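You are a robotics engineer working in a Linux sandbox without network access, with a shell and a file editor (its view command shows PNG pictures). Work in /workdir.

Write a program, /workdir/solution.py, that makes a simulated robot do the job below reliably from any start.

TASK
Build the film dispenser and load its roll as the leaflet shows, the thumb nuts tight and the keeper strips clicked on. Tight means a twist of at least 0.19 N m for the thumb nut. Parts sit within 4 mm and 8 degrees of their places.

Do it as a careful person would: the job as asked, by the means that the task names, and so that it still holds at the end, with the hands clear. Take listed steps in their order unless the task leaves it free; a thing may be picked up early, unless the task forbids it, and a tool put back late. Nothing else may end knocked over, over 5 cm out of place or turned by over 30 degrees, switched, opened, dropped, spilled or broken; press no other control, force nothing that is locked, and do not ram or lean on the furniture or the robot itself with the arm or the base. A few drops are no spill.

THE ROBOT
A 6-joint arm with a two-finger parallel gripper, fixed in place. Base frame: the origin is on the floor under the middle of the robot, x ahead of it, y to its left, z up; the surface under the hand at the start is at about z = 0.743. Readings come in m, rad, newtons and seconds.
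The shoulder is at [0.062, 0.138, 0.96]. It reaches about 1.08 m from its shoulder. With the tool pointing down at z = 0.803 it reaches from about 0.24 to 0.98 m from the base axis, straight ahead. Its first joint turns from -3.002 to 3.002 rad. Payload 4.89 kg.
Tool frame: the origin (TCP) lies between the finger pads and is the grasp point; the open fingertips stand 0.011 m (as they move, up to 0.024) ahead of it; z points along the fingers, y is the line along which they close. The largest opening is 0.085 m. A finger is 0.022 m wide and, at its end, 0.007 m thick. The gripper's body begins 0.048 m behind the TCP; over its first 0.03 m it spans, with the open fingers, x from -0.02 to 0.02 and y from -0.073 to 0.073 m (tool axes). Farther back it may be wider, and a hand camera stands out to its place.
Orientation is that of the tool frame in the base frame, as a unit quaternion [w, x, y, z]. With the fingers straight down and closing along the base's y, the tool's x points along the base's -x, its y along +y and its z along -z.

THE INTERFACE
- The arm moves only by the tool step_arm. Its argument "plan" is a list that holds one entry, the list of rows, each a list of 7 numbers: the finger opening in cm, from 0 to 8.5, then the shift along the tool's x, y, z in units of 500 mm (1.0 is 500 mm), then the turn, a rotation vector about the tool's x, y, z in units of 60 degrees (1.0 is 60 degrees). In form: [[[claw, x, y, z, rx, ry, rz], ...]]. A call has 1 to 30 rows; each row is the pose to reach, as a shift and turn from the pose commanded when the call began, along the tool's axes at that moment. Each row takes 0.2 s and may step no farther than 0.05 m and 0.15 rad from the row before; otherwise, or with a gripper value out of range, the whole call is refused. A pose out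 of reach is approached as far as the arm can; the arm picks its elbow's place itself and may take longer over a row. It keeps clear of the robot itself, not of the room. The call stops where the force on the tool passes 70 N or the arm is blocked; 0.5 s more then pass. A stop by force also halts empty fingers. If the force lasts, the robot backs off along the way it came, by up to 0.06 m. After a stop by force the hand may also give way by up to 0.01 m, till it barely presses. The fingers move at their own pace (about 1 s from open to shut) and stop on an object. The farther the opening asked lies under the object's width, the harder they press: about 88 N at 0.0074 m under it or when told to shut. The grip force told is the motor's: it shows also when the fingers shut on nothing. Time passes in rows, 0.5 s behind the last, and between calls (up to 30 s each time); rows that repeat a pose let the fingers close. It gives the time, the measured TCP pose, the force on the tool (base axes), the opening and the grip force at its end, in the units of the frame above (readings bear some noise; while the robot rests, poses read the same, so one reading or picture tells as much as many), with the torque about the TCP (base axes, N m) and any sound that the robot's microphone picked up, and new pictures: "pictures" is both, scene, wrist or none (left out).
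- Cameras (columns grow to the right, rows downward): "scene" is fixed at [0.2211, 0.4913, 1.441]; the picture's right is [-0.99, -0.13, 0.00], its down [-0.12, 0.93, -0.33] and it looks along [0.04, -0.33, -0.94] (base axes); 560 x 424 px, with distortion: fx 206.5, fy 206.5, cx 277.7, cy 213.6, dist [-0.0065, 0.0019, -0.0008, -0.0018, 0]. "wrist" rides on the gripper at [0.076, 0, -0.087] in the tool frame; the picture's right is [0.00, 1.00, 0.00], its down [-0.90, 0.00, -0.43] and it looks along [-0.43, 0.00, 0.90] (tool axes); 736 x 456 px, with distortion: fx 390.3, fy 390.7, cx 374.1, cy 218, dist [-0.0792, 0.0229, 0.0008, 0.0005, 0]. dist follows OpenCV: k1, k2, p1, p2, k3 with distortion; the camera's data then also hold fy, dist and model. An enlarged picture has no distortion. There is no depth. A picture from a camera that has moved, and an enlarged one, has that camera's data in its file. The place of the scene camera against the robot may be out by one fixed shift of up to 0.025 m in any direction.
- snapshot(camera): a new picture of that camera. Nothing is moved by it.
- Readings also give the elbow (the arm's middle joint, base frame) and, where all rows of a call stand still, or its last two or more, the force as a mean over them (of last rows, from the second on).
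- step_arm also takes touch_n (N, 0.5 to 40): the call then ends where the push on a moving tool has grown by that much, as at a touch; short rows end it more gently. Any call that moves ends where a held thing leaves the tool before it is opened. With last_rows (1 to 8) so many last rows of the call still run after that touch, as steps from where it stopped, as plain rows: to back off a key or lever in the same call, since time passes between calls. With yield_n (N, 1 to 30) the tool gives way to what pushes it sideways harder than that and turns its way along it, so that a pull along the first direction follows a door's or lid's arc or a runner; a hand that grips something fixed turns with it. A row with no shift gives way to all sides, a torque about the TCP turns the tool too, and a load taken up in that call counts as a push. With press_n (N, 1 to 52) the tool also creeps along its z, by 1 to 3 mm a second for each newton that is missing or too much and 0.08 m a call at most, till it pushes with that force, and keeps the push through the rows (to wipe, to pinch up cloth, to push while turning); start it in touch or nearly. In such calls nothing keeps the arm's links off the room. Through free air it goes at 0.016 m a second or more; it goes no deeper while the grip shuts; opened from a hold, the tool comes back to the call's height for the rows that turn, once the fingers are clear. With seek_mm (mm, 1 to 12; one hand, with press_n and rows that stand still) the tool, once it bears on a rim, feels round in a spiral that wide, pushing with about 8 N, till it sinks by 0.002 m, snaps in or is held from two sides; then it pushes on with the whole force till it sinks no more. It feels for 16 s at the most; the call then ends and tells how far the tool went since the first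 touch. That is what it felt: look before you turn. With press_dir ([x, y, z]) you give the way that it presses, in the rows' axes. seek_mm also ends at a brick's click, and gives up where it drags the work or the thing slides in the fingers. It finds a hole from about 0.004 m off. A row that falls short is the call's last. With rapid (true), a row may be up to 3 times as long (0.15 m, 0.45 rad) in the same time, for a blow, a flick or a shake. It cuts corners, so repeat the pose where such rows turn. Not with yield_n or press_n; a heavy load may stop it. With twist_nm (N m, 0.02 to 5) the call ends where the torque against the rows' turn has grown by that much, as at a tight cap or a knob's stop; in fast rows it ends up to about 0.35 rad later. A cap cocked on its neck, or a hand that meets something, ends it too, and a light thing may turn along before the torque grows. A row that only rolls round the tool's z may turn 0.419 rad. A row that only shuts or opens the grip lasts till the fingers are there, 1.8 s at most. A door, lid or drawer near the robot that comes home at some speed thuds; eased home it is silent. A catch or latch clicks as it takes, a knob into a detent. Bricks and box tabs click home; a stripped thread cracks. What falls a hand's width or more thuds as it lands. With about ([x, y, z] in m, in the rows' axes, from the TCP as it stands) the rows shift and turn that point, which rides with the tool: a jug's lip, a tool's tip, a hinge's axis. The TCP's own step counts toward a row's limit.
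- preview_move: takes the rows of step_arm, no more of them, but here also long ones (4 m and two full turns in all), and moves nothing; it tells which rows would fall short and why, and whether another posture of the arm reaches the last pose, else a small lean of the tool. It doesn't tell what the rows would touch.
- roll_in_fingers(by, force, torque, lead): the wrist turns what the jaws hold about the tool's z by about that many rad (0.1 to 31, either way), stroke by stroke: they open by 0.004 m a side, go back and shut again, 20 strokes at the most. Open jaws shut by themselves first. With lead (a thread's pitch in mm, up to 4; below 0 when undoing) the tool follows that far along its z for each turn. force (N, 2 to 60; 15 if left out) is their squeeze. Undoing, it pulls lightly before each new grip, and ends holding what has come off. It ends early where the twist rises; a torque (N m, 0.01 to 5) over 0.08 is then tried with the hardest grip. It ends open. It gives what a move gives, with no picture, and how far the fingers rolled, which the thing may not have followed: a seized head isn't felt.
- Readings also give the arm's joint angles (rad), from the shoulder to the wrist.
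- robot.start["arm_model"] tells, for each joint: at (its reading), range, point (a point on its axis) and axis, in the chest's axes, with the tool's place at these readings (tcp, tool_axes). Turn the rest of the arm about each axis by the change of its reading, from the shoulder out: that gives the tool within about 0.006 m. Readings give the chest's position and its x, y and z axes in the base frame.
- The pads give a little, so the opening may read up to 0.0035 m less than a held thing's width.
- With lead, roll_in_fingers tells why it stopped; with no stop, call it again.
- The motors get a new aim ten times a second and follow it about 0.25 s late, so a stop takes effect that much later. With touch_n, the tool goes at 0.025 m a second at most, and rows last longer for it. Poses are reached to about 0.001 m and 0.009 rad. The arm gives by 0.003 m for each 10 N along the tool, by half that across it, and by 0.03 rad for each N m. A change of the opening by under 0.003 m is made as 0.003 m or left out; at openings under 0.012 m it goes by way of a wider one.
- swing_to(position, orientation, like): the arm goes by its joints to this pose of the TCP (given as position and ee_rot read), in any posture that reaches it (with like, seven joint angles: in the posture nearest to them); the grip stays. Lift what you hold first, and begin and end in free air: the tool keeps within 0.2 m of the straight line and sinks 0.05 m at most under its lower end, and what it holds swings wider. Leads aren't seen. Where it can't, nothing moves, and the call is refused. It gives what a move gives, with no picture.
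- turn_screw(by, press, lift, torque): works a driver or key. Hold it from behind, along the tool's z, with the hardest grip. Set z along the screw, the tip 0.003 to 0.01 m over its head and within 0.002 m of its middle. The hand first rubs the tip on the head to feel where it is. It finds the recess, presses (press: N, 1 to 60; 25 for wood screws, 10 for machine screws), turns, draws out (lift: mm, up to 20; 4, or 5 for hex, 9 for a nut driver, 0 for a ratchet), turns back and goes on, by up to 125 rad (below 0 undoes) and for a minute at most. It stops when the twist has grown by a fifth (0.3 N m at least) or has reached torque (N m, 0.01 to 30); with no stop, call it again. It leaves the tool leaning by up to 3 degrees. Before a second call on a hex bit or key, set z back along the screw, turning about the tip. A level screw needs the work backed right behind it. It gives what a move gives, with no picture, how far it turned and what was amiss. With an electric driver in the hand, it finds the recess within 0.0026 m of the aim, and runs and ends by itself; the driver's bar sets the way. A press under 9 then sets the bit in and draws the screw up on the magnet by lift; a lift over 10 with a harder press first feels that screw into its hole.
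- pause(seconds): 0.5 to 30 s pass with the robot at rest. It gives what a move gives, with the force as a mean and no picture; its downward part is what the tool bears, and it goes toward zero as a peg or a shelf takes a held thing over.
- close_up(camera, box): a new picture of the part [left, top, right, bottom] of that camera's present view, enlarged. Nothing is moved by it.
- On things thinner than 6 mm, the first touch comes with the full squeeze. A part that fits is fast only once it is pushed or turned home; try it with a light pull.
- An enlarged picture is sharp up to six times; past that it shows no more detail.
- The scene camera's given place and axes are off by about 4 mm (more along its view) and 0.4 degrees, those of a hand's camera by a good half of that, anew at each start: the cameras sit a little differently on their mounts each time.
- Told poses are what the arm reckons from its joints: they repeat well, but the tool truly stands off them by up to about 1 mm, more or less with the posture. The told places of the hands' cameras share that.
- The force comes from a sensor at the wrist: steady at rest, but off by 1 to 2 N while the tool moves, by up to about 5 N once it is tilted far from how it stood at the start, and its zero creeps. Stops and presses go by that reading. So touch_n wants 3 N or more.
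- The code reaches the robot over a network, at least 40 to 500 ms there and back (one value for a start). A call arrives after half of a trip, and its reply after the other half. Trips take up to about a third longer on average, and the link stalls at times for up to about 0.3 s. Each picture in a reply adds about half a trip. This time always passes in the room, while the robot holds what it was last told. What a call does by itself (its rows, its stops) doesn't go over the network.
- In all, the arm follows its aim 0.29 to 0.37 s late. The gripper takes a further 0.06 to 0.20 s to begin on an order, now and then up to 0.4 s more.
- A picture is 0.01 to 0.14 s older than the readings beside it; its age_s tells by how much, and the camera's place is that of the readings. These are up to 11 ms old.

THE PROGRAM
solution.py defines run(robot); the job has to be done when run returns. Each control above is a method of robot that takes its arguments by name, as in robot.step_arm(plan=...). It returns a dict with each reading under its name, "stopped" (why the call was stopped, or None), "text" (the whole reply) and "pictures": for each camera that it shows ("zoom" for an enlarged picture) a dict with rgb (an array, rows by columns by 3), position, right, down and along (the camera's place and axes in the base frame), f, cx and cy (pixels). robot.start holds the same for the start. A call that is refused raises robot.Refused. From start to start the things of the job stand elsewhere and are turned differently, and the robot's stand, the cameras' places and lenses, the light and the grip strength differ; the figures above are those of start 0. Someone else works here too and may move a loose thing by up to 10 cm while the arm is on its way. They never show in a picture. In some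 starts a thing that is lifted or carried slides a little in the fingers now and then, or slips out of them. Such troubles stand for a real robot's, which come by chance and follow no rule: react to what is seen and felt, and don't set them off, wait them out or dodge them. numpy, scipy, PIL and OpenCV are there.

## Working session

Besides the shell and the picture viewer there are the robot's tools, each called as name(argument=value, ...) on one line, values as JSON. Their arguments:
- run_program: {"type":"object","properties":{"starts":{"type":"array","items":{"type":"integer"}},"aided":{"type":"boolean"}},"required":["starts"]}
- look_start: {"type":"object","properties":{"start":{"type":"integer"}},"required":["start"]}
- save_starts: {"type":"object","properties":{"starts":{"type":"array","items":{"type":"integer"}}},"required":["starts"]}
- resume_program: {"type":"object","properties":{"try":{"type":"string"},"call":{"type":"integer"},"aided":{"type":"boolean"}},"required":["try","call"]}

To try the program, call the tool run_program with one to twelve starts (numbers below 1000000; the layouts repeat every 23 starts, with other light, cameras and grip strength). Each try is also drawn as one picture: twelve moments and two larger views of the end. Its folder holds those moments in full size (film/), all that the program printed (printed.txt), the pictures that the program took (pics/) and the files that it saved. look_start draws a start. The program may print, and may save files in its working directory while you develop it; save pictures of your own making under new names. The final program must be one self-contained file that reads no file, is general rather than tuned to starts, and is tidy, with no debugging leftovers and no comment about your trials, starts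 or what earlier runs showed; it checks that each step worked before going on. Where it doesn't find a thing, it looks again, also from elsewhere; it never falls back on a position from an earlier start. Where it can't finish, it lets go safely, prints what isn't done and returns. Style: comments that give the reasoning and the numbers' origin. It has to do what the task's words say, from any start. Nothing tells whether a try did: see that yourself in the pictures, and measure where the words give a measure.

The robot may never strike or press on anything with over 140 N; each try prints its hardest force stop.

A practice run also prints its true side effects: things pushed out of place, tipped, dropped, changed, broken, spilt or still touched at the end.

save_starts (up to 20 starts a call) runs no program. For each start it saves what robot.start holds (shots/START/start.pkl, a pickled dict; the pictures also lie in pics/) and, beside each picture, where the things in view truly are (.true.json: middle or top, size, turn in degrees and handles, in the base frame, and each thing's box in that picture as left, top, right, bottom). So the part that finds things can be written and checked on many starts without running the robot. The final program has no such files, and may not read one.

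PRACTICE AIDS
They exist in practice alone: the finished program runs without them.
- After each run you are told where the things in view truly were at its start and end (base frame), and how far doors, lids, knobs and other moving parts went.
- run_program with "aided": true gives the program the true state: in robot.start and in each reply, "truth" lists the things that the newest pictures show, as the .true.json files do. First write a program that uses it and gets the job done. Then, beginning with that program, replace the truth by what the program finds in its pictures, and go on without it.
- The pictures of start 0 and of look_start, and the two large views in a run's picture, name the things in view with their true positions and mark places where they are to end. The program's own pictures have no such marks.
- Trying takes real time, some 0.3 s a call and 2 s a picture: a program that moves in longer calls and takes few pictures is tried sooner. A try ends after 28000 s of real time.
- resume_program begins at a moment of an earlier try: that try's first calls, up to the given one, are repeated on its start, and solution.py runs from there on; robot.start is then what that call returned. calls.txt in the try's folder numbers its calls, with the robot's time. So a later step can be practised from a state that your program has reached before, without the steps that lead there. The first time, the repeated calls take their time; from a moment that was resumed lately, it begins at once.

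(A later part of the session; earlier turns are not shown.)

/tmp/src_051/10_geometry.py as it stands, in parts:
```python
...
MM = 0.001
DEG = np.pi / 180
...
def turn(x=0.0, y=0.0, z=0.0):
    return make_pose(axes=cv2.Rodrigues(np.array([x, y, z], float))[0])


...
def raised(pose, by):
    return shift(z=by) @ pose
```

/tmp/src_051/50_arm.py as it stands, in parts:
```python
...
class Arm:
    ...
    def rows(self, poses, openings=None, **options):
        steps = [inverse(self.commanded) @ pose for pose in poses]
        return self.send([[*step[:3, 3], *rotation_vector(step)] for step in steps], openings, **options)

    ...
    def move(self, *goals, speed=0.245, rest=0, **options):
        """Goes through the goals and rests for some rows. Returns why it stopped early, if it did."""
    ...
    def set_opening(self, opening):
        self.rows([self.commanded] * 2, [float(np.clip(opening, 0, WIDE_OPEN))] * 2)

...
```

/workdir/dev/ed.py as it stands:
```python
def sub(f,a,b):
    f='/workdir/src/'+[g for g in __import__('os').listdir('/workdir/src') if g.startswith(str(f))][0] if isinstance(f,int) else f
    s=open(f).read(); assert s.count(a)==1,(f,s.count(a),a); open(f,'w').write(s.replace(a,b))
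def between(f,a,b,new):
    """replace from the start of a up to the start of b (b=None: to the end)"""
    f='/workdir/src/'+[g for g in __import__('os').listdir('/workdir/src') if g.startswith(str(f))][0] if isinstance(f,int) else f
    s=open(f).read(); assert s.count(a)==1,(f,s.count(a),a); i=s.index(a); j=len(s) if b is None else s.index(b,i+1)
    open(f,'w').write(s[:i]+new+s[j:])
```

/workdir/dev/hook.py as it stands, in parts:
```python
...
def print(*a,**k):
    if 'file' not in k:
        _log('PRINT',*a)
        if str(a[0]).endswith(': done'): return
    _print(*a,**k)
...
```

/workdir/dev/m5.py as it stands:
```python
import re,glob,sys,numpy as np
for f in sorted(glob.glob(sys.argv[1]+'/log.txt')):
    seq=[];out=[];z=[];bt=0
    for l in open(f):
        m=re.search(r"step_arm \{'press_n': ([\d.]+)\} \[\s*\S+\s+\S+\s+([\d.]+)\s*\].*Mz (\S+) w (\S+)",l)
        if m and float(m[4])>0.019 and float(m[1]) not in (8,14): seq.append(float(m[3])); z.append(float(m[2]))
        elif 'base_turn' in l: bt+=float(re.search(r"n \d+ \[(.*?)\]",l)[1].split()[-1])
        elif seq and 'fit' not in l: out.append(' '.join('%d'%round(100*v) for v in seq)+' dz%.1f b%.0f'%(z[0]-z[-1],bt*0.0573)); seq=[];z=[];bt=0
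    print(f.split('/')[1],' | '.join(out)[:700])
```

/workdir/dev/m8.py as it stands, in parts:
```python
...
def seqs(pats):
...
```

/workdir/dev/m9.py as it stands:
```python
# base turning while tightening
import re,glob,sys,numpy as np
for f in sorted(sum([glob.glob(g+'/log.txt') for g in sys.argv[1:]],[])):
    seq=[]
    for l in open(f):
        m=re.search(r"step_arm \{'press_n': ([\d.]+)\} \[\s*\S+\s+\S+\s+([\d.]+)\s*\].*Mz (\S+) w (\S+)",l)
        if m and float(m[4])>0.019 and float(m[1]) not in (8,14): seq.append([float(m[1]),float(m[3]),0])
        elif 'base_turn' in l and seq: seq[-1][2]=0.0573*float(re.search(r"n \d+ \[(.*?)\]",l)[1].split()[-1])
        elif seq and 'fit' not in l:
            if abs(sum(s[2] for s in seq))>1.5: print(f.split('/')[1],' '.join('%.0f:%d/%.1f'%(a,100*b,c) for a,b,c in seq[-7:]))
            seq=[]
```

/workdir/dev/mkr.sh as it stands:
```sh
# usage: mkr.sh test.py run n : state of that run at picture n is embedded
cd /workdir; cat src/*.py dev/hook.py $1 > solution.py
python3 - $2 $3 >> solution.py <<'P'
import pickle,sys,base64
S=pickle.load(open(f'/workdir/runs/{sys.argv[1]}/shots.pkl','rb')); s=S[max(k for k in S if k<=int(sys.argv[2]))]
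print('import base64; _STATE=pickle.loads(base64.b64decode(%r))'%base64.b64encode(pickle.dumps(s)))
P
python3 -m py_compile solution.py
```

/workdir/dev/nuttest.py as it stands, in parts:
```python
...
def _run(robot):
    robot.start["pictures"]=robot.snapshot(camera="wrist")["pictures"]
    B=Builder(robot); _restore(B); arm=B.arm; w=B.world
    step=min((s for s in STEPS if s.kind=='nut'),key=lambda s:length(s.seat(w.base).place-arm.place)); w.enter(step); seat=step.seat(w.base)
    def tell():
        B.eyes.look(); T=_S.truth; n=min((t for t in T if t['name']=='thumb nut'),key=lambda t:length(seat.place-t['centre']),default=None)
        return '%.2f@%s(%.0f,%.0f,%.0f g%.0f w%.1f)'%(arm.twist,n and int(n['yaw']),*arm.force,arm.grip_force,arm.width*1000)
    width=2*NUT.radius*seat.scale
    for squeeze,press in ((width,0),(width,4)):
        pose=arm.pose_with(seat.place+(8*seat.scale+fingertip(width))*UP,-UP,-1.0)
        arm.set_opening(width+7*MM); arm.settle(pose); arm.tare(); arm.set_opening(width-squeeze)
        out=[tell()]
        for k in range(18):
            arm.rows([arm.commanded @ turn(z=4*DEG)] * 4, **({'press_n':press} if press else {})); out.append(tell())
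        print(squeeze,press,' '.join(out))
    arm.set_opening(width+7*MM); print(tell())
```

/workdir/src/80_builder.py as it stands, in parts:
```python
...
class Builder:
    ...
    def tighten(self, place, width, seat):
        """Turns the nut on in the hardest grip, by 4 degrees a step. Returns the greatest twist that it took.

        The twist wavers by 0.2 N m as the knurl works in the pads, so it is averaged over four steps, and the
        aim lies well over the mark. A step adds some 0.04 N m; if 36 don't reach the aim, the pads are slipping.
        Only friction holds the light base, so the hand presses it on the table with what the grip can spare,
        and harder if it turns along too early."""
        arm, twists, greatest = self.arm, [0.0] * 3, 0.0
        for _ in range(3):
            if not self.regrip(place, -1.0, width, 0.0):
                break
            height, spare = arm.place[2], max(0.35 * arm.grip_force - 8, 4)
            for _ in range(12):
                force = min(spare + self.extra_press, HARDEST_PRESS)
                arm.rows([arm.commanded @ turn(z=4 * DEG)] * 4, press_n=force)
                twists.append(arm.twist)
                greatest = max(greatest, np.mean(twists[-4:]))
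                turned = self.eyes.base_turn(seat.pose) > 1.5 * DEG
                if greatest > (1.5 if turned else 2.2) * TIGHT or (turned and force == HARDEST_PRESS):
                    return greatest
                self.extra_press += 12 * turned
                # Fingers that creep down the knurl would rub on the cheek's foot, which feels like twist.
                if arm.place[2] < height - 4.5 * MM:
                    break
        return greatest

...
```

run_program(starts=[372,369,370,247,368,363], aided=true)

```text
start 372: the program ran to its end; ended at 1145 s after 655 calls; force stops 0; side effects: none; picture: runs/057_start372/film.png
truly, at the start (base frame, m): dispenser base middle [0.633, 0.393, 0.759], turned -49.0 degrees; side cheek middle [0.57, 0.633, 0.766], turned -73.0 degrees; side cheek middle [0.536, 0.813, 0.766], turned 116.0 degrees; cradle roller middle [0.846, 0.149, 0.766], turned -38.0 degrees; guide bar middle [0.783, 0.068, 0.76], turned -38.0 degrees; cradle roller middle [0.882, 0.195, 0.766], turned -38.0 degrees; guide bar middle [0.812, 0.106, 0.76], turned -38.0 degrees; narrow film roll middle [0.99, 0.284, 0.769], turned 24.0 degrees; dish post middle [0.358, 0.587, 0.762], turned 147.0 degrees; cup dish middle [0.411, 0.67, 0.755], turned -70.0 degrees; thumb nut middle [0.279, 0.73, 0.752], turned -103.0 degrees; thumb nut middle [0.779, 0.484, 0.752], turned -16.0 degrees; thumb nut middle [0.283, 0.614, 0.752], turned 122.0 degrees; thumb nut middle [0.455, 0.862, 0.752], turned 144.0 degrees; keeper strip middle [0.367, 0.462, 0.749], turned -136.0 degrees; keeper strip middle [0.602, 0.169, 0.749], turned -143.0 degrees
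truly, at the end (base frame, m): dispenser base middle [0.634, 0.394, 0.759], turned -49.0 degrees; side cheek middle [0.584, 0.512, 0.777], turned 131.0 degrees; side cheek middle [0.745, 0.329, 0.777], turned -49.0 degrees; cradle roller middle [0.846, 0.149, 0.766], turned -38.0 degrees; guide bar middle [0.783, 0.068, 0.76], turned -38.0 degrees; cradle roller middle [0.882, 0.195, 0.766], turned -38.0 degrees; guide bar middle [0.812, 0.106, 0.76], turned -38.0 degrees; narrow film roll middle [0.99, 0.284, 0.769], turned 24.0 degrees; dish post middle [0.358, 0.587, 0.762], turned 147.0 degrees; cup dish middle [0.411, 0.67, 0.755], turned -70.0 degrees; thumb nut middle [0.547, 0.5, 0.768], turned 180.0 degrees; thumb nut middle [0.78, 0.34, 0.768], turned -106.0 degrees; thumb nut middle [0.599, 0.546, 0.768], turned 48.0 degrees; thumb nut middle [0.728, 0.295, 0.768], turned 7.0 degrees; keeper strip middle [0.367, 0.462, 0.749], turned -136.0 degrees; keeper strip middle [0.602, 0.169, 0.749], turned -143.0 degrees
nuts only
Not done: rear roller, front roller, rear bar, front bar, left keeper, right keeper, film roll, post, dish
calls 655 clock 1144.8 wall 1392 cpu 72

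start 369: the program ran to its end; ended at 1159 s after 584 calls; force stops 0; side effects: none; picture: runs/057_start369/film.png
truly, at the start (base frame, m): dispenser base middle [0.599, 0.331, 0.748], turned -48.0 degrees; side cheek middle [0.472, 0.55, 0.755], turned 124.0 degrees; side cheek middle [0.429, 0.728, 0.755], turned -137.0 degrees; cradle roller middle [0.795, 0.115, 0.754], turned -45.0 degrees; guide bar middle [0.646, 0.031, 0.739], turned 126.0 degrees; cradle roller middle [0.884, 0.105, 0.753], turned -43.0 degrees; guide bar middle [0.776, 0.043, 0.749], turned -63.0 degrees; narrow film roll middle [0.935, 0.27, 0.758], turned 27.0 degrees; dish post middle [0.169, 0.606, 0.751], turned 145.0 degrees; cup dish middle [0.294, 0.535, 0.744], turned 40.0 degrees; thumb nut middle [0.303, 0.423, 0.741], turned 65.0 degrees; thumb nut middle [0.385, 0.595, 0.741], turned 141.0 degrees; thumb nut middle [0.36, 0.65, 0.741], turned -81.0 degrees; thumb nut middle [0.424, 0.438, 0.741], turned 121.0 degrees; keeper strip middle [0.367, 0.292, 0.739], turned 43.0 degrees; keeper strip middle [0.511, 0.169, 0.739], turned -130.0 degrees
truly, at the end (base frame, m): dispenser base middle [0.598, 0.331, 0.748], turned -48.0 degrees; side cheek middle [0.546, 0.447, 0.766], turned 132.0 degrees; side cheek middle [0.708, 0.268, 0.766], turned -48.0 degrees; cradle roller middle [0.795, 0.115, 0.754], turned -45.0 degrees; guide bar middle [0.646, 0.031, 0.739], turned 126.0 degrees; cradle roller middle [0.884, 0.105, 0.753], turned -43.0 degrees; guide bar middle [0.776, 0.043, 0.749], turned -63.0 degrees; narrow film roll middle [0.935, 0.27, 0.758], turned 27.0 degrees; dish post middle [0.169, 0.606, 0.751], turned 145.0 degrees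; cup dish middle [0.294, 0.535, 0.744], turned 40.0 degrees; thumb nut middle [0.561, 0.481, 0.757], turned -55.0 degrees; thumb nut middle [0.51, 0.435, 0.757], turned 27.0 degrees; thumb nut middle [0.744, 0.28, 0.757], turned 103.0 degrees; thumb nut middle [0.694, 0.234, 0.757], turned -18.0 degrees; keeper strip middle [0.367, 0.292, 0.739], turned 43.0 degrees; keeper strip middle [0.511, 0.169, 0.739], turned -130.0 degrees
nuts only
Not done: rear roller, front roller, rear bar, front bar, left keeper, right keeper, film roll, post, dish
calls 584 clock 1158.6 wall 1346 cpu 72

start 370: the program ran to its end; ended at 1106 s after 463 calls; force stops 0; side effects: none; picture: runs/057_start370/film.png
truly, at the start (base frame, m): dispenser base middle [0.635, 0.282, 0.758], turned -51.0 degrees; side cheek middle [0.446, 0.495, 0.765], turned -167.0 degrees; side cheek middle [0.498, 0.63, 0.765], turned 48.0 degrees; cradle roller middle [0.854, 0.076, 0.764], turned -36.0 degrees; guide bar middle [0.668, 0.005, 0.749], turned -34.0 degrees; cradle roller middle [0.888, 0.124, 0.764], turned -36.0 degrees; guide bar middle [0.823, 0.032, 0.759], turned -36.0 degrees; narrow film roll middle [0.987, 0.241, 0.767], turned 22.0 degrees; dish post middle [0.29, 0.587, 0.761], turned -89.0 degrees; cup dish middle [0.341, 0.434, 0.754], turned -117.0 degrees; thumb nut middle [0.255, 0.512, 0.752], turned -155.0 degrees; thumb nut middle [0.357, 0.57, 0.752], turned 123.0 degrees; thumb nut middle [0.336, 0.612, 0.752], turned 145.0 degrees; thumb nut middle [0.41, 0.604, 0.752], turned 75.0 degrees; keeper strip middle [0.439, 0.242, 0.749], turned 15.0 degrees; keeper strip middle [0.572, 0.109, 0.749], turned 46.0 degrees
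truly, at the end (base frame, m): dispenser base middle [0.632, 0.284, 0.758], turned -52.0 degrees; side cheek middle [0.592, 0.396, 0.775], turned 128.0 degrees; side cheek middle [0.731, 0.218, 0.775], turned -52.0 degrees; cradle roller middle [0.854, 0.076, 0.764], turned -36.0 degrees; guide bar middle [0.668, 0.005, 0.749], turned -34.0 degrees; cradle roller middle [0.888, 0.124, 0.764], turned -36.0 degrees; guide bar middle [0.823, 0.032, 0.759], turned -36.0 degrees; narrow film roll middle [0.987, 0.241, 0.767], turned 22.0 degrees; dish post middle [0.29, 0.587, 0.761], turned -89.0 degrees; cup dish middle [0.341, 0.434, 0.754], turned -117.0 degrees; thumb nut middle [0.558, 0.387, 0.767], turned 35.0 degrees; thumb nut middle [0.714, 0.186, 0.767], turned -83.0 degrees; thumb nut middle [0.765, 0.226, 0.767], turned -67.0 degrees; thumb nut middle [0.608, 0.427, 0.767], turned -83.0 degrees; keeper strip middle [0.439, 0.242, 0.749], turned 15.0 degrees; keeper strip middle [0.572, 0.109, 0.749], turned 46.0 degrees
nuts only
Not done: rear roller, front roller, rear bar, front bar, left keeper, right keeper, film roll, post, dish
calls 463 clock 1105.6 wall 1131 cpu 62

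start 247: the program ran to its end; ended at 893 s after 419 calls; force stops 0; side effects: none; picture: runs/057_start247/film.png
truly, at the start (base frame, m): dispenser base middle [0.648, 0.358, 0.757], turned -38.0 degrees; side cheek middle [0.519, 0.567, 0.765], turned -31.0 degrees; side cheek middle [0.417, 0.665, 0.765], turned 48.0 degrees; cradle roller middle [0.885, 0.151, 0.763], turned -39.0 degrees; guide bar middle [0.764, 0.059, 0.748], turned -58.0 degrees; cradle roller middle [0.92, 0.194, 0.763], turned -39.0 degrees; guide bar middle [0.853, 0.11, 0.757], turned -39.0 degrees; narrow film roll middle [0.991, 0.373, 0.764], turned 141.0 degrees; dish post middle [0.296, 0.542, 0.761], turned -59.0 degrees; cup dish middle [0.384, 0.444, 0.753], turned -41.0 degrees; thumb nut middle [0.659, 0.552, 0.75], turned -150.0 degrees; thumb nut middle [0.353, 0.586, 0.75], turned 47.0 degrees; thumb nut middle [0.259, 0.675, 0.75], turned 57.0 degrees; thumb nut middle [0.541, 0.693, 0.75], turned -100.0 degrees; keeper strip middle [0.47, 0.315, 0.748], turned 50.0 degrees; keeper strip middle [0.462, 0.268, 0.748], turned 47.0 degrees
truly, at the end (base frame, m): dispenser base middle [0.629, 0.367, 0.757], turned -58.0 degrees; side cheek middle [0.599, 0.493, 0.776], turned 122.0 degrees; side cheek middle [0.728, 0.284, 0.776], turned -58.0 degrees; cradle roller middle [0.885, 0.151, 0.763], turned -39.0 degrees; guide bar middle [0.764, 0.059, 0.748], turned -58.0 degrees; cradle roller middle [0.92, 0.194, 0.763], turned -39.0 degrees; guide bar middle [0.853, 0.11, 0.757], turned -39.0 degrees; narrow film roll middle [0.991, 0.373, 0.764], turned 141.0 degrees; dish post middle [0.296, 0.542, 0.761], turned -59.0 degrees; cup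 dish middle [0.384, 0.444, 0.753], turned -41.0 degrees; thumb nut middle [0.706, 0.253, 0.767], turned -69.0 degrees; thumb nut middle [0.765, 0.289, 0.767], turned 72.0 degrees; thumb nut middle [0.561, 0.487, 0.767], turned 94.0 degrees; thumb nut middle [0.62, 0.524, 0.767], turned -85.0 degrees; keeper strip middle [0.47, 0.315, 0.748], turned 50.0 degrees; keeper strip middle [0.462, 0.268, 0.748], turned 47.0 degrees
rear right nut: the nut slipped out of the fingers
nuts only
Not done: rear roller, front roller, rear bar, front bar, left keeper, right keeper, film roll, post, dish
calls 419 clock 893.2 wall 931 cpu 62

start 368: the program ran to its end; ended at 958 s after 467 calls; force stops 0; side effects: none; picture: runs/057_start368/film.png
truly, at the start (base frame, m): dispenser base middle [0.573, 0.339, 0.758], turned -47.0 degrees; side cheek middle [0.459, 0.551, 0.764], turned -130.0 degrees; side cheek middle [0.445, 0.708, 0.764], turned -57.0 degrees; cradle roller middle [0.792, 0.083, 0.764], turned -45.0 degrees; guide bar middle [0.717, 0.007, 0.759], turned -45.0 degrees; cradle roller middle [0.835, 0.127, 0.764], turned -45.0 degrees; guide bar middle [0.752, 0.043, 0.759], turned -45.0 degrees; narrow film roll middle [0.793, 0.375, 0.764], turned -48.0 degrees; dish post middle [0.388, 0.749, 0.761], turned 160.0 degrees; cup dish middle [0.319, 0.371, 0.754], turned -36.0 degrees; thumb nut middle [0.28, 0.695, 0.751], turned -57.0 degrees; thumb nut middle [0.284, 0.456, 0.751], turned 172.0 degrees; thumb nut middle [0.573, 0.597, 0.751], turned 11.0 degrees; thumb nut middle [0.217, 0.521, 0.751], turned 29.0 degrees; keeper strip middle [0.314, 0.571, 0.749], turned 132.0 degrees; keeper strip middle [0.538, 0.147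, 0.749], turned 35.0 degrees
truly, at the end (base frame, m): dispenser base middle [0.58, 0.348, 0.758], turned -52.0 degrees; side cheek middle [0.54, 0.459, 0.775], turned 128.0 degrees; side cheek middle [0.679, 0.282, 0.775], turned -52.0 degrees; cradle roller middle [0.792, 0.083, 0.764], turned -45.0 degrees; guide bar middle [0.717, 0.007, 0.759], turned -45.0 degrees; cradle roller middle [0.835, 0.127, 0.764], turned -45.0 degrees; guide bar middle [0.752, 0.043, 0.759], turned -45.0 degrees; narrow film roll middle [0.793, 0.375, 0.764], turned -48.0 degrees; cup dish middle [0.319, 0.371, 0.754], turned -36.0 degrees; thumb nut middle [0.712, 0.291, 0.766], turned 3.0 degrees; thumb nut middle [0.662, 0.252, 0.766], turned 180.0 degrees; keeper strip middle [0.314, 0.571, 0.749], turned 132.0 degrees; keeper strip middle [0.538, 0.147, 0.749], turned 35.0 degrees; roller rest middle [0.807, 0.099, 0.75], turned -45.0 degrees; leaflet middle [0.758, 0.626, 0.872], turned -49.0 degrees
rear left nut: the nut has been moved
nuts only
Not done: rear roller, front roller, rear bar, front bar, left keeper, right keeper, film roll, post, dish
calls 467 clock 957.6 wall 1012 cpu 66

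start 363: the program ran to its end; ended at 1082 s after 467 calls; force stops 0; side effects: none; picture: runs/057_start363/film.png
truly, at the start (base frame, m): dispenser base middle [0.717, 0.339, 0.759], turned -42.0 degrees; side cheek middle [0.579, 0.585, 0.766], turned -124.0 degrees; side cheek middle [0.501, 0.737, 0.766], turned -166.0 degrees; cradle roller middle [0.916, 0.113, 0.765], turned -40.0 degrees; guide bar middle [0.702, 0.131, 0.75], turned -40.0 degrees; cradle roller middle [0.95, 0.154, 0.765], turned -40.0 degrees; guide bar middle [0.978, 0.304, 0.75], turned -41.0 degrees; narrow film roll middle [0.991, 0.203, 0.775], turned -40.0 degrees; dish post middle [0.321, 0.508, 0.762], turned -71.0 degrees; cup dish middle [0.377, 0.439, 0.755], turned 110.0 degrees; thumb nut middle [0.299, 0.467, 0.753], turned -46.0 degrees; thumb nut middle [0.541, 0.436, 0.753], turned 52.0 degrees; thumb nut middle [0.376, 0.584, 0.753], turned -49.0 degrees; thumb nut middle [0.252, 0.635, 0.753], turned 142.0 degrees; keeper strip middle [0.546, 0.265, 0.75], turned 53.0 degrees; keeper strip middle [0.703, 0.076, 0.75], turned -127.0 degrees
truly, at the end (base frame, m): dispenser base middle [0.726, 0.36, 0.759], turned -65.0 degrees; side cheek middle [0.808, 0.273, 0.776], turned -65.0 degrees; side cheek middle [0.712, 0.478, 0.776], turned 115.0 degrees; cradle roller middle [0.916, 0.113, 0.765], turned -40.0 degrees; guide bar middle [0.702, 0.131, 0.75], turned -40.0 degrees; cradle roller middle [0.95, 0.154, 0.765], turned -40.0 degrees; guide bar middle [0.978, 0.304, 0.75], turned -41.0 degrees; narrow film roll middle [0.991, 0.203, 0.775], turned -40.0 degrees; dish post middle [0.321, 0.508, 0.762], turned -71.0 degrees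; cup dish middle [0.377, 0.439, 0.755], turned 110.0 degrees; thumb nut middle [0.676, 0.478, 0.768], turned 176.0 degrees; thumb nut middle [0.784, 0.247, 0.768], turned 167.0 degrees; thumb nut middle [0.842, 0.274, 0.768], turned 152.0 degrees; keeper strip middle [0.546, 0.265, 0.75], turned 53.0 degrees; keeper strip middle [0.703, 0.076, 0.75], turned -127.0 degrees; roller rest middle [0.928, 0.127, 0.751], turned -40.0 degrees
rear left nut: the nut has been moved
nuts only
Not done: rear roller, front roller, rear bar, front bar, left keeper, right keeper, film roll, post, dish
calls 467 clock 1081.8 wall 1121 cpu 65
```

```bash
cd /workdir; cat > dev/m10.py <<'P'
import sys; sys.path.insert(0,'dev')
from m8 import *
last=None
for run,s in seqs(sys.argv[1:]):
    y=-np.unwrap(s[:,1],period=360)
    print(run[-3:],'g%.0f p%.0f-%.0f'%(s[0,3],s[0,4],s[-1,4]),'yaw %.0f +%.0f dz%.1f:'%(s[0,1],y[-1]-y[0],s[0,2]-s[-1,2]),' '.join('%d'%round(100*v) for v in s[:,0]))
P
python3 dev/m10.py 'runs/057*'; python3 dev/m9.py 'runs/057*'
```

```text
247 g90 p24-24 yaw -6 +0 dz0.0: 15
247 g91 p52-52 yaw -27 +0 dz0.0: 34
247 g91 p52-52 yaw 160 +8 dz4.2: 16 33 30 21
247 g90 p52-52 yaw 151 +0 dz0.0: 24
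247 g91 p52-52 yaw 141 +11 dz6.9: 17 22 28 24 21
247 g90 p52-52 yaw 129 +0 dz0.0: 16
247 g91 p52-52 yaw -6 +1 dz5.5: 18 8 -10
247 g91 p52-52 yaw -11 +0 dz0.2: 30 66
363 g45 p8-8 yaw 86 +0 dz0.0: 8
368 g88 p23-23 yaw -53 +0 dz0.0: -11
369 g45 p7-7 yaw 19 +0 dz0.0: 13
370 g77 p19-19 yaw 17 +0 dz0.0: -7
372 g38 p5-5 yaw 130 +0 dz0.0: 3
057_start247 52:34/-3.1
057_start247 52:24/-1.8
057_start247 52:16/-1.8
057_start247 52:30/0.2 52:66/-4.4
```

```bash
cd /workdir; grep -n "press_n" runs/057_start363/log.txt | sed -n 11,14p | cut -c1-150; python3 - <<'P'
exec(open('dev/ed.py').read())
for f in ('dev/m8.py','dev/m9.py','dev/m5.py'):
    s=open(f).read().replace("for l in open(f):","for l in re.sub(r'np\\.\\w+64\\(([\\d.]+)\\)',r'\\1',open(f).read()).splitlines():").replace("not in (8,14)","not in (8,14,6)"); open(f,'w').write(s)
P
python3 dev/m10.py 'runs/057*'; python3 dev/m9.py 'runs/057*'
```

```text
92:[163 388s]    step_arm {'press_n': np.float64(7.574999999999999)} [669.7 475.5 790.4] F [-1.8  0.6  9.7] Mz 0.22 w 0.0244 45.3 []
94:[165 390s]    step_arm {'press_n': np.float64(7.574999999999999)} [669.9 475.5 790.4] F [-2.   0.2  9.3] Mz 0.26 w 0.0244 44.3 []
96:[167 393s]    step_arm {'press_n': np.float64(7.574999999999999)} [670.1 475.3 790.3] F [-1.3 -1.5  8.6] Mz 0.3 w 0.0244 45.2 []
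98:[169 395s]    step_arm {'press_n': np.float64(7.574999999999999)} [670.1 475.3 790.3] F [-1.6  0.3  9.2] Mz 0.3 w 0.0244 44.7 []
247 g90 p24-52 yaw -6 +21 dz1.0: 15 12 35 28 23 6 24 29 34
247 g91 p52-52 yaw 160 +8 dz4.2: 16 33 30 21
247 g90 p52-52 yaw 151 +0 dz0.0: 24
247 g91 p52-52 yaw 141 +11 dz6.9: 17 22 28 24 21
247 g90 p52-52 yaw 129 +0 dz0.0: 16
247 g91 p52-52 yaw -6 +1 dz5.5: 18 8 -10
247 g91 p52-52 yaw -11 +0 dz0.2: 30 66
363 g45 p8-8 yaw 86 +29 dz1.0: 8 22 26 30 30 17 48 37 20 37
363 g45 p8-8 yaw -94 +26 dz0.8: 7 23 30 15 10 12 34 34 44
363 g44 p8-20 yaw -101 +38 dz1.5: 8 1 19 4 11 10 11 36 18 25 1 36
363 g44 p20-32 yaw 222 +5 dz1.2: 11 33 47 57 16
363 g45 p32-32 yaw -87 +27 dz2.3: 24 23 22 21 42 27 42 40 41 32 29 49
363 g45 p32-32 yaw -118 +10 dz1.0: 32 32 37 39 38 27
368 g88 p23-23 yaw -53 +35 dz2.6: -11 -15 9 38 3 15 47 26 64 41
368 g89 p23-23 yaw -125 +38 dz1.9: 11 18 -7 14 15 -10 40 -15 -12 57 57 5
368 g89 p23-23 yaw 195 +12 dz0.8: 32 55 28 53 81
368 g89 p23-23 yaw 89 +35 dz2.0: -2 -9 -7 34 25 28 -9 15 56 53 58
368 g88 p23-23 yaw -76 +42 dz2.4: -15 31 -23 10 -12 44 13 46 29 52 22 0
368 g88 p23-23 yaw -121 +7 dz0.5: 57 30 19 77
369 g45 p7-7 yaw 19 +21 dz1.7: 13 14 11 18 23 23 27 28 35 48 37 27
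369 g45 p8-8 yaw -2 +3 dz3.4: 22 35 38 28 17 23 7 8 26 42 34 27
369 g45 p8-8 yaw -5 +3 dz2.5: 11 27 45 39 40 22 23 11 6 30 35 34
369 g45 p8-8 yaw 105 +26 dz1.3: 5 19 17 16 8 17 27 26 28 36 48 39
369 g45 p8-8 yaw 79 +3 dz2.6: 14 5 29 43 49 34 23 19 9 1 19 38
369 g45 p8-8 yaw 76 +3 dz3.1: 17 16 5 29 48 35 28 21 27 14 1 26
369 g45 p8-8 yaw 175 +19 dz1.5: 22 14 -1 18 20 35 36 34 32 47 36 33
369 g45 p8-8 yaw 156 +3 dz3.5: 18 34 36 28 23 21 15 3 13 27 43 18
369 g45 p8-8 yaw 153 +3 dz3.0: 6 21 44 31 37 32 19 18 9 25 32 37
369 g45 p8-8 yaw 31 +1 dz1.0: 7 21 39 50 35 28
370 g77 p19-19 yaw 17 +34 dz2.9: -7 -7 12 -4 10 -6 50 42 37 17 -1 3
370 g78 p19-19 yaw -20 +12 dz1.3: 27 23 67 35 89
370 g77 p19-19 yaw 128 +39 dz3.7: 17 11 -7 -15 38 -6 1 -7 -8 61 32 34
370 g78 p19-19 yaw 86 +0 dz0.0: 58
370 g78 p19-19 yaw 29 +35 dz2.7: 1 11 -12 7 -5 32 -7 28 48 21 -4 35
370 g78 p19-19 yaw -9 +6 dz0.7: 42 51 49
370 g77 p19-19 yaw 18 +39 dz3.4: -12 -16 -13 -13 -12 -10 -11 36 42 44 20 7
370 g78 p19-19 yaw -24 +6 dz0.5: 46 51 61
372 g38 p5-5 yaw 130 +25 dz0.7: 3 10 16 19 26 30 30 25 16 24 10 5
372 g38 p5-5 yaw 105 +7 dz1.7: 29 12 16 5 19 24 30 37 29 24 12 11
372 g38 p5-5 yaw 97 +2 dz1.8: 35 29 22 16 18 -2 17 28 35 32 18 20
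372 g38 p5-5 yaw -111 +16 dz1.4: 21 26 19 28 28 20 15 14 6 24 33 28
372 g38 p5-5 yaw -127 +3 dz2.0: 10 1 22 31 38 34 21 18 12 1 15 19
372 g38 p5-5 yaw -130 +2 dz1.9: 21 9 3 19 34 32 32 18 16 11 4 24
372 g38 p5-5 yaw -38 +14 dz1.4: 22 21 30 23 27 12 3 13 33 31 42 27
372 g38 p5-5 yaw -52 +3 dz1.7: 3 20 29 34 25 26 13 7 6 13 27 36
372 g38 p5-5 yaw -55 +2 dz1.8: 7 6 26 30 32 27 23 11 11 7 20 39
372 g38 p5-5 yaw 77 +16 dz1.4: 23 17 27 29 36 24 18 17 8 14 30 32
372 g38 p6-6 yaw 61 +3 dz2.3: 13 8 18 35 42 27 25 22 6 4 17 19
372 g38 p5-5 yaw 58 +2 dz2.6: 20 15 6 25 33 36 27 28 8 13 11 24
057_start247 24:35/-0.1 24:28/0.1 24:23/-0.1 24:6/-2.3 36:24/-2.9 48:28/-1.5 52:34/-3.1
057_start247 52:24/-1.8
057_start247 52:16/-1.8
057_start247 52:30/0.2 52:66/-4.4
057_start363 8:30/-0.1 8:30/-0.1 8:17/-0.1 8:48/-0.2 8:37/-0.5 8:20/-0.5 8:37/-2.8
057_start363 8:30/-0.1 8:15/-0.1 8:10/-0.4 8:12/-0.6 8:34/-0.5 8:34/-1.2 8:44/-1.7
057_start363 8:10/-0.1 8:11/-0.3 8:36/-0.3 8:18/-0.3 8:25/-0.5 8:1/-2.6 20:36/-0.1
057_start363 20:11/-3.3 32:33/0.1 32:47/-0.0 32:56/0.1 32:16/-3.0
057_start363 32:32/-0.2 32:32/-0.1 32:37/-0.1 32:39/0.2 32:38/0.0 32:27/-2.5
```

```bash
cd /workdir; grep -n "press_n': 52" runs/057_start247/log.txt | head -1 | cut -c1-150; python3 - <<'P'
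exec(open('dev/ed.py').read())
sub(80,"(1.5 if turned else 2.2)","(1.3 if turned else 2.2)")
s=open('/workdir/dev/nuttest.py').read()
i=s.index("    for squeeze,press in")
s=s[:i]+'''    for press in (24,0,40):
        out=[]
        for k in range(4):
            arm.rows([arm.commanded @ turn(z=j*DEG) for j in range(1,5)], **({'press_n':press} if press else {})); out.append(tell()+'b%s'%[t['yaw'] for t in _S.truth if t['name']=='dispenser base'])
        print(press,' '.join(out))
        if press==24: arm.rows([arm.commanded]*5,press_n=1)
    arm.set_opening(width+7*MM); arm.move(raised(arm.commanded,0.1))
'''
open('/workdir/dev/nuttest3.py','w').write(s)
P
```

```text
100:[159 318s]    step_arm {'press_n': 52} [590.7 507.  787.5] F [-1.9 -0.6 51. ] Mz 0.34 w 0.0261 90.9 []
```

```bash
cd /workdir; sh dev/mkr.sh dev/nuttest3.py 057_start247 152
```

```text
(no output)
```

resume_program(try="057_start247", call=152, aided=true)

```text
start 247: the program ran to its end; ended at 338 s after 28 calls; force stops 0; side effects: none; picture: runs/058_start247/film.png
truly, at the start (base frame, m): dispenser base middle [0.648, 0.358, 0.757], turned -38.0 degrees; side cheek middle [0.519, 0.567, 0.765], turned -31.0 degrees; side cheek middle [0.417, 0.665, 0.765], turned 48.0 degrees; cradle roller middle [0.885, 0.151, 0.763], turned -39.0 degrees; guide bar middle [0.764, 0.059, 0.748], turned -58.0 degrees; cradle roller middle [0.92, 0.194, 0.763], turned -39.0 degrees; guide bar middle [0.853, 0.11, 0.757], turned -39.0 degrees; narrow film roll middle [0.991, 0.373, 0.764], turned 141.0 degrees; dish post middle [0.296, 0.542, 0.761], turned -59.0 degrees; cup dish middle [0.384, 0.444, 0.753], turned -41.0 degrees; thumb nut middle [0.659, 0.552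, 0.75], turned -150.0 degrees; thumb nut middle [0.353, 0.586, 0.75], turned 47.0 degrees; thumb nut middle [0.259, 0.675, 0.75], turned 57.0 degrees; thumb nut middle [0.541, 0.693, 0.75], turned -100.0 degrees; keeper strip middle [0.47, 0.315, 0.748], turned 50.0 degrees; keeper strip middle [0.462, 0.268, 0.748], turned 47.0 degrees
truly, at the end (base frame, m): dispenser base middle [0.649, 0.361, 0.757], turned -42.0 degrees; side cheek middle [0.586, 0.474, 0.776], turned 137.0 degrees; side cheek middle [0.767, 0.308, 0.776], turned -43.0 degrees; cradle roller middle [0.885, 0.151, 0.763], turned -39.0 degrees; guide bar middle [0.764, 0.059, 0.748], turned -58.0 degrees; cradle roller middle [0.92, 0.194, 0.763], turned -39.0 degrees; guide bar middle [0.853, 0.11, 0.757], turned -39.0 degrees; dish post middle [0.296, 0.542, 0.761], turned -59.0 degrees; cup dish middle [0.384, 0.444, 0.753], turned -41.0 degrees; thumb nut middle [0.659, 0.552, 0.75], turned -150.0 degrees; thumb nut middle [0.353, 0.586, 0.75], turned 47.0 degrees; thumb nut middle [0.259, 0.675, 0.75], turned 57.0 degrees; thumb nut middle [0.597, 0.509, 0.767], turned -64.0 degrees; keeper strip middle [0.47, 0.315, 0.748], turned 50.0 degrees; keeper strip middle [0.462, 0.268, 0.748], turned 47.0 degrees; leaflet middle [0.813, 0.664, 0.878], turned -39.0 degrees
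24 0.24@-61(-2,-3,24 g3 w26.5)b[-40.0] 0.25@-61(-2,-3,24 g5 w26.9)b[-40.0] 0.28@-61(-2,-2,24 g5 w26.9)b[-40.0] 0.26@-62(-2,-2,24 g6 w26.9)b[-40.0]
0 0.02@-61(-1,-0,-1 g1 w26.1)b[-40.0] 0.02@-62(0,0,-0 g0 w26.1)b[-40.0] 0.02@-62(0,0,-0 g0 w26.1)b[-40.0] 0.02@-62(-1,0,-1 g0 w26.1)b[-40.0]
40 0.46@-63(-3,-3,38 g6 w26.5)b[-41.0] 0.53@-63(-3,0,39 g9 w26.9)b[-42.0] 0.49@-63(-2,-1,42 g10 w27.3)b[-42.0] 0.49@-64(-2,0,39 g10 w27.3)b[-42.0]
calls 28 clock 338.2 wall 265 cpu 1
```

```bash
cd /workdir; sed -i 's/    for press in (24,0,40):/    arm.opening=0.0\n    for press in (24,0,40):/; s/for k in range(4):/for k in range(5):/' dev/nuttest3.py; sh dev/mkr.sh dev/nuttest3.py 057_start247 152
```

```text
(no output)
```

resume_program(try="057_start247", call=152, aided=true)

```text
start 247: the program ran to its end; ended at 344 s after 34 calls; force stops 0; side effects: fd keeper on the floor; fd keeper on the floor; picture: runs/059_start247/film.png
truly, at the start (base frame, m): dispenser base middle [0.648, 0.358, 0.757], turned -38.0 degrees; side cheek middle [0.519, 0.567, 0.765], turned -31.0 degrees; side cheek middle [0.417, 0.665, 0.765], turned 48.0 degrees; cradle roller middle [0.885, 0.151, 0.763], turned -39.0 degrees; guide bar middle [0.764, 0.059, 0.748], turned -58.0 degrees; cradle roller middle [0.92, 0.194, 0.763], turned -39.0 degrees; guide bar middle [0.853, 0.11, 0.757], turned -39.0 degrees; narrow film roll middle [0.991, 0.373, 0.764], turned 141.0 degrees; dish post middle [0.296, 0.542, 0.761], turned -59.0 degrees; cup dish middle [0.384, 0.444, 0.753], turned -41.0 degrees; thumb nut middle [0.659, 0.552, 0.75], turned -150.0 degrees; thumb nut middle [0.353, 0.586, 0.75], turned 47.0 degrees; thumb nut middle [0.259, 0.675, 0.75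], turned 57.0 degrees; thumb nut middle [0.541, 0.693, 0.75], turned -100.0 degrees; keeper strip middle [0.47, 0.315, 0.748], turned 50.0 degrees; keeper strip middle [0.462, 0.268, 0.748], turned 47.0 degrees
truly, at the end (base frame, m): dispenser base middle [0.519, 0.368, 0.757], turned -89.0 degrees; side cheek middle [0.558, 0.491, 0.776], turned 90.0 degrees; side cheek middle [0.561, 0.245, 0.776], turned -90.0 degrees; cradle roller middle [0.885, 0.151, 0.763], turned -39.0 degrees; guide bar middle [0.764, 0.059, 0.748], turned -58.0 degrees; cradle roller middle [0.92, 0.194, 0.763], turned -39.0 degrees; guide bar middle [0.853, 0.11, 0.757], turned -39.0 degrees; narrow film roll middle [0.991, 0.373, 0.764], turned 141.0 degrees; dish post middle [0.296, 0.542, 0.761], turned -59.0 degrees; cup dish middle [0.366, 0.453, 0.753], turned -35.0 degrees; thumb nut middle [0.659, 0.552, 0.75], turned -150.0 degrees; thumb nut middle [0.353, 0.586, 0.75], turned 47.0 degrees; thumb nut middle [0.259, 0.675, 0.75], turned 57.0 degrees; thumb nut middle [0.592, 0.507, 0.767], turned -120.0 degrees; keeper strip middle [0.339, 0.203, 0.008], turned -129.0 degrees; keeper strip middle [0.601, -0.146, 0.008], turned -61.0 degrees
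24 0.33@-65(-3,-1,25 g91 w26.1)b[-42.0] 0.38@-69(0,-1,24 g90 w26.1)b[-45.0] 0.21@-73(2,-0,24 g90 w26.1)b[-48.0] 0.45@-77(1,-0,24 g90 w26.1)b[-51.0] 0.43@-81(1,1,21 g90 w26.1)b[-55.0]
0 0.26@-85(1,1,1 g91 w26.1)b[-59.0] 0.29@-89(1,-1,2 g91 w26.1)b[-63.0] 0.25@-93(0,-1,3 g90 w26.1)b[-66.0] 0.21@-97(1,-1,4 g91 w26.1)b[-70.0] 0.13@-102(-1,-1,3 g90 w26.1)b[-74.0]
40 0.45@-105(-3,-2,38 g91 w26.1)b[-77.0] 0.45@-109(0,0,39 g90 w26.1)b[-81.0] 0.47@-112(1,0,41 g91 w26.1)b[-83.0] 0.63@-116(-0,0,40 g91 w26.1)b[-86.0] 0.43@-120(1,1,37 g90 w26.1)b[-89.0]
calls 34 clock 343.9 wall 72 cpu 1
```

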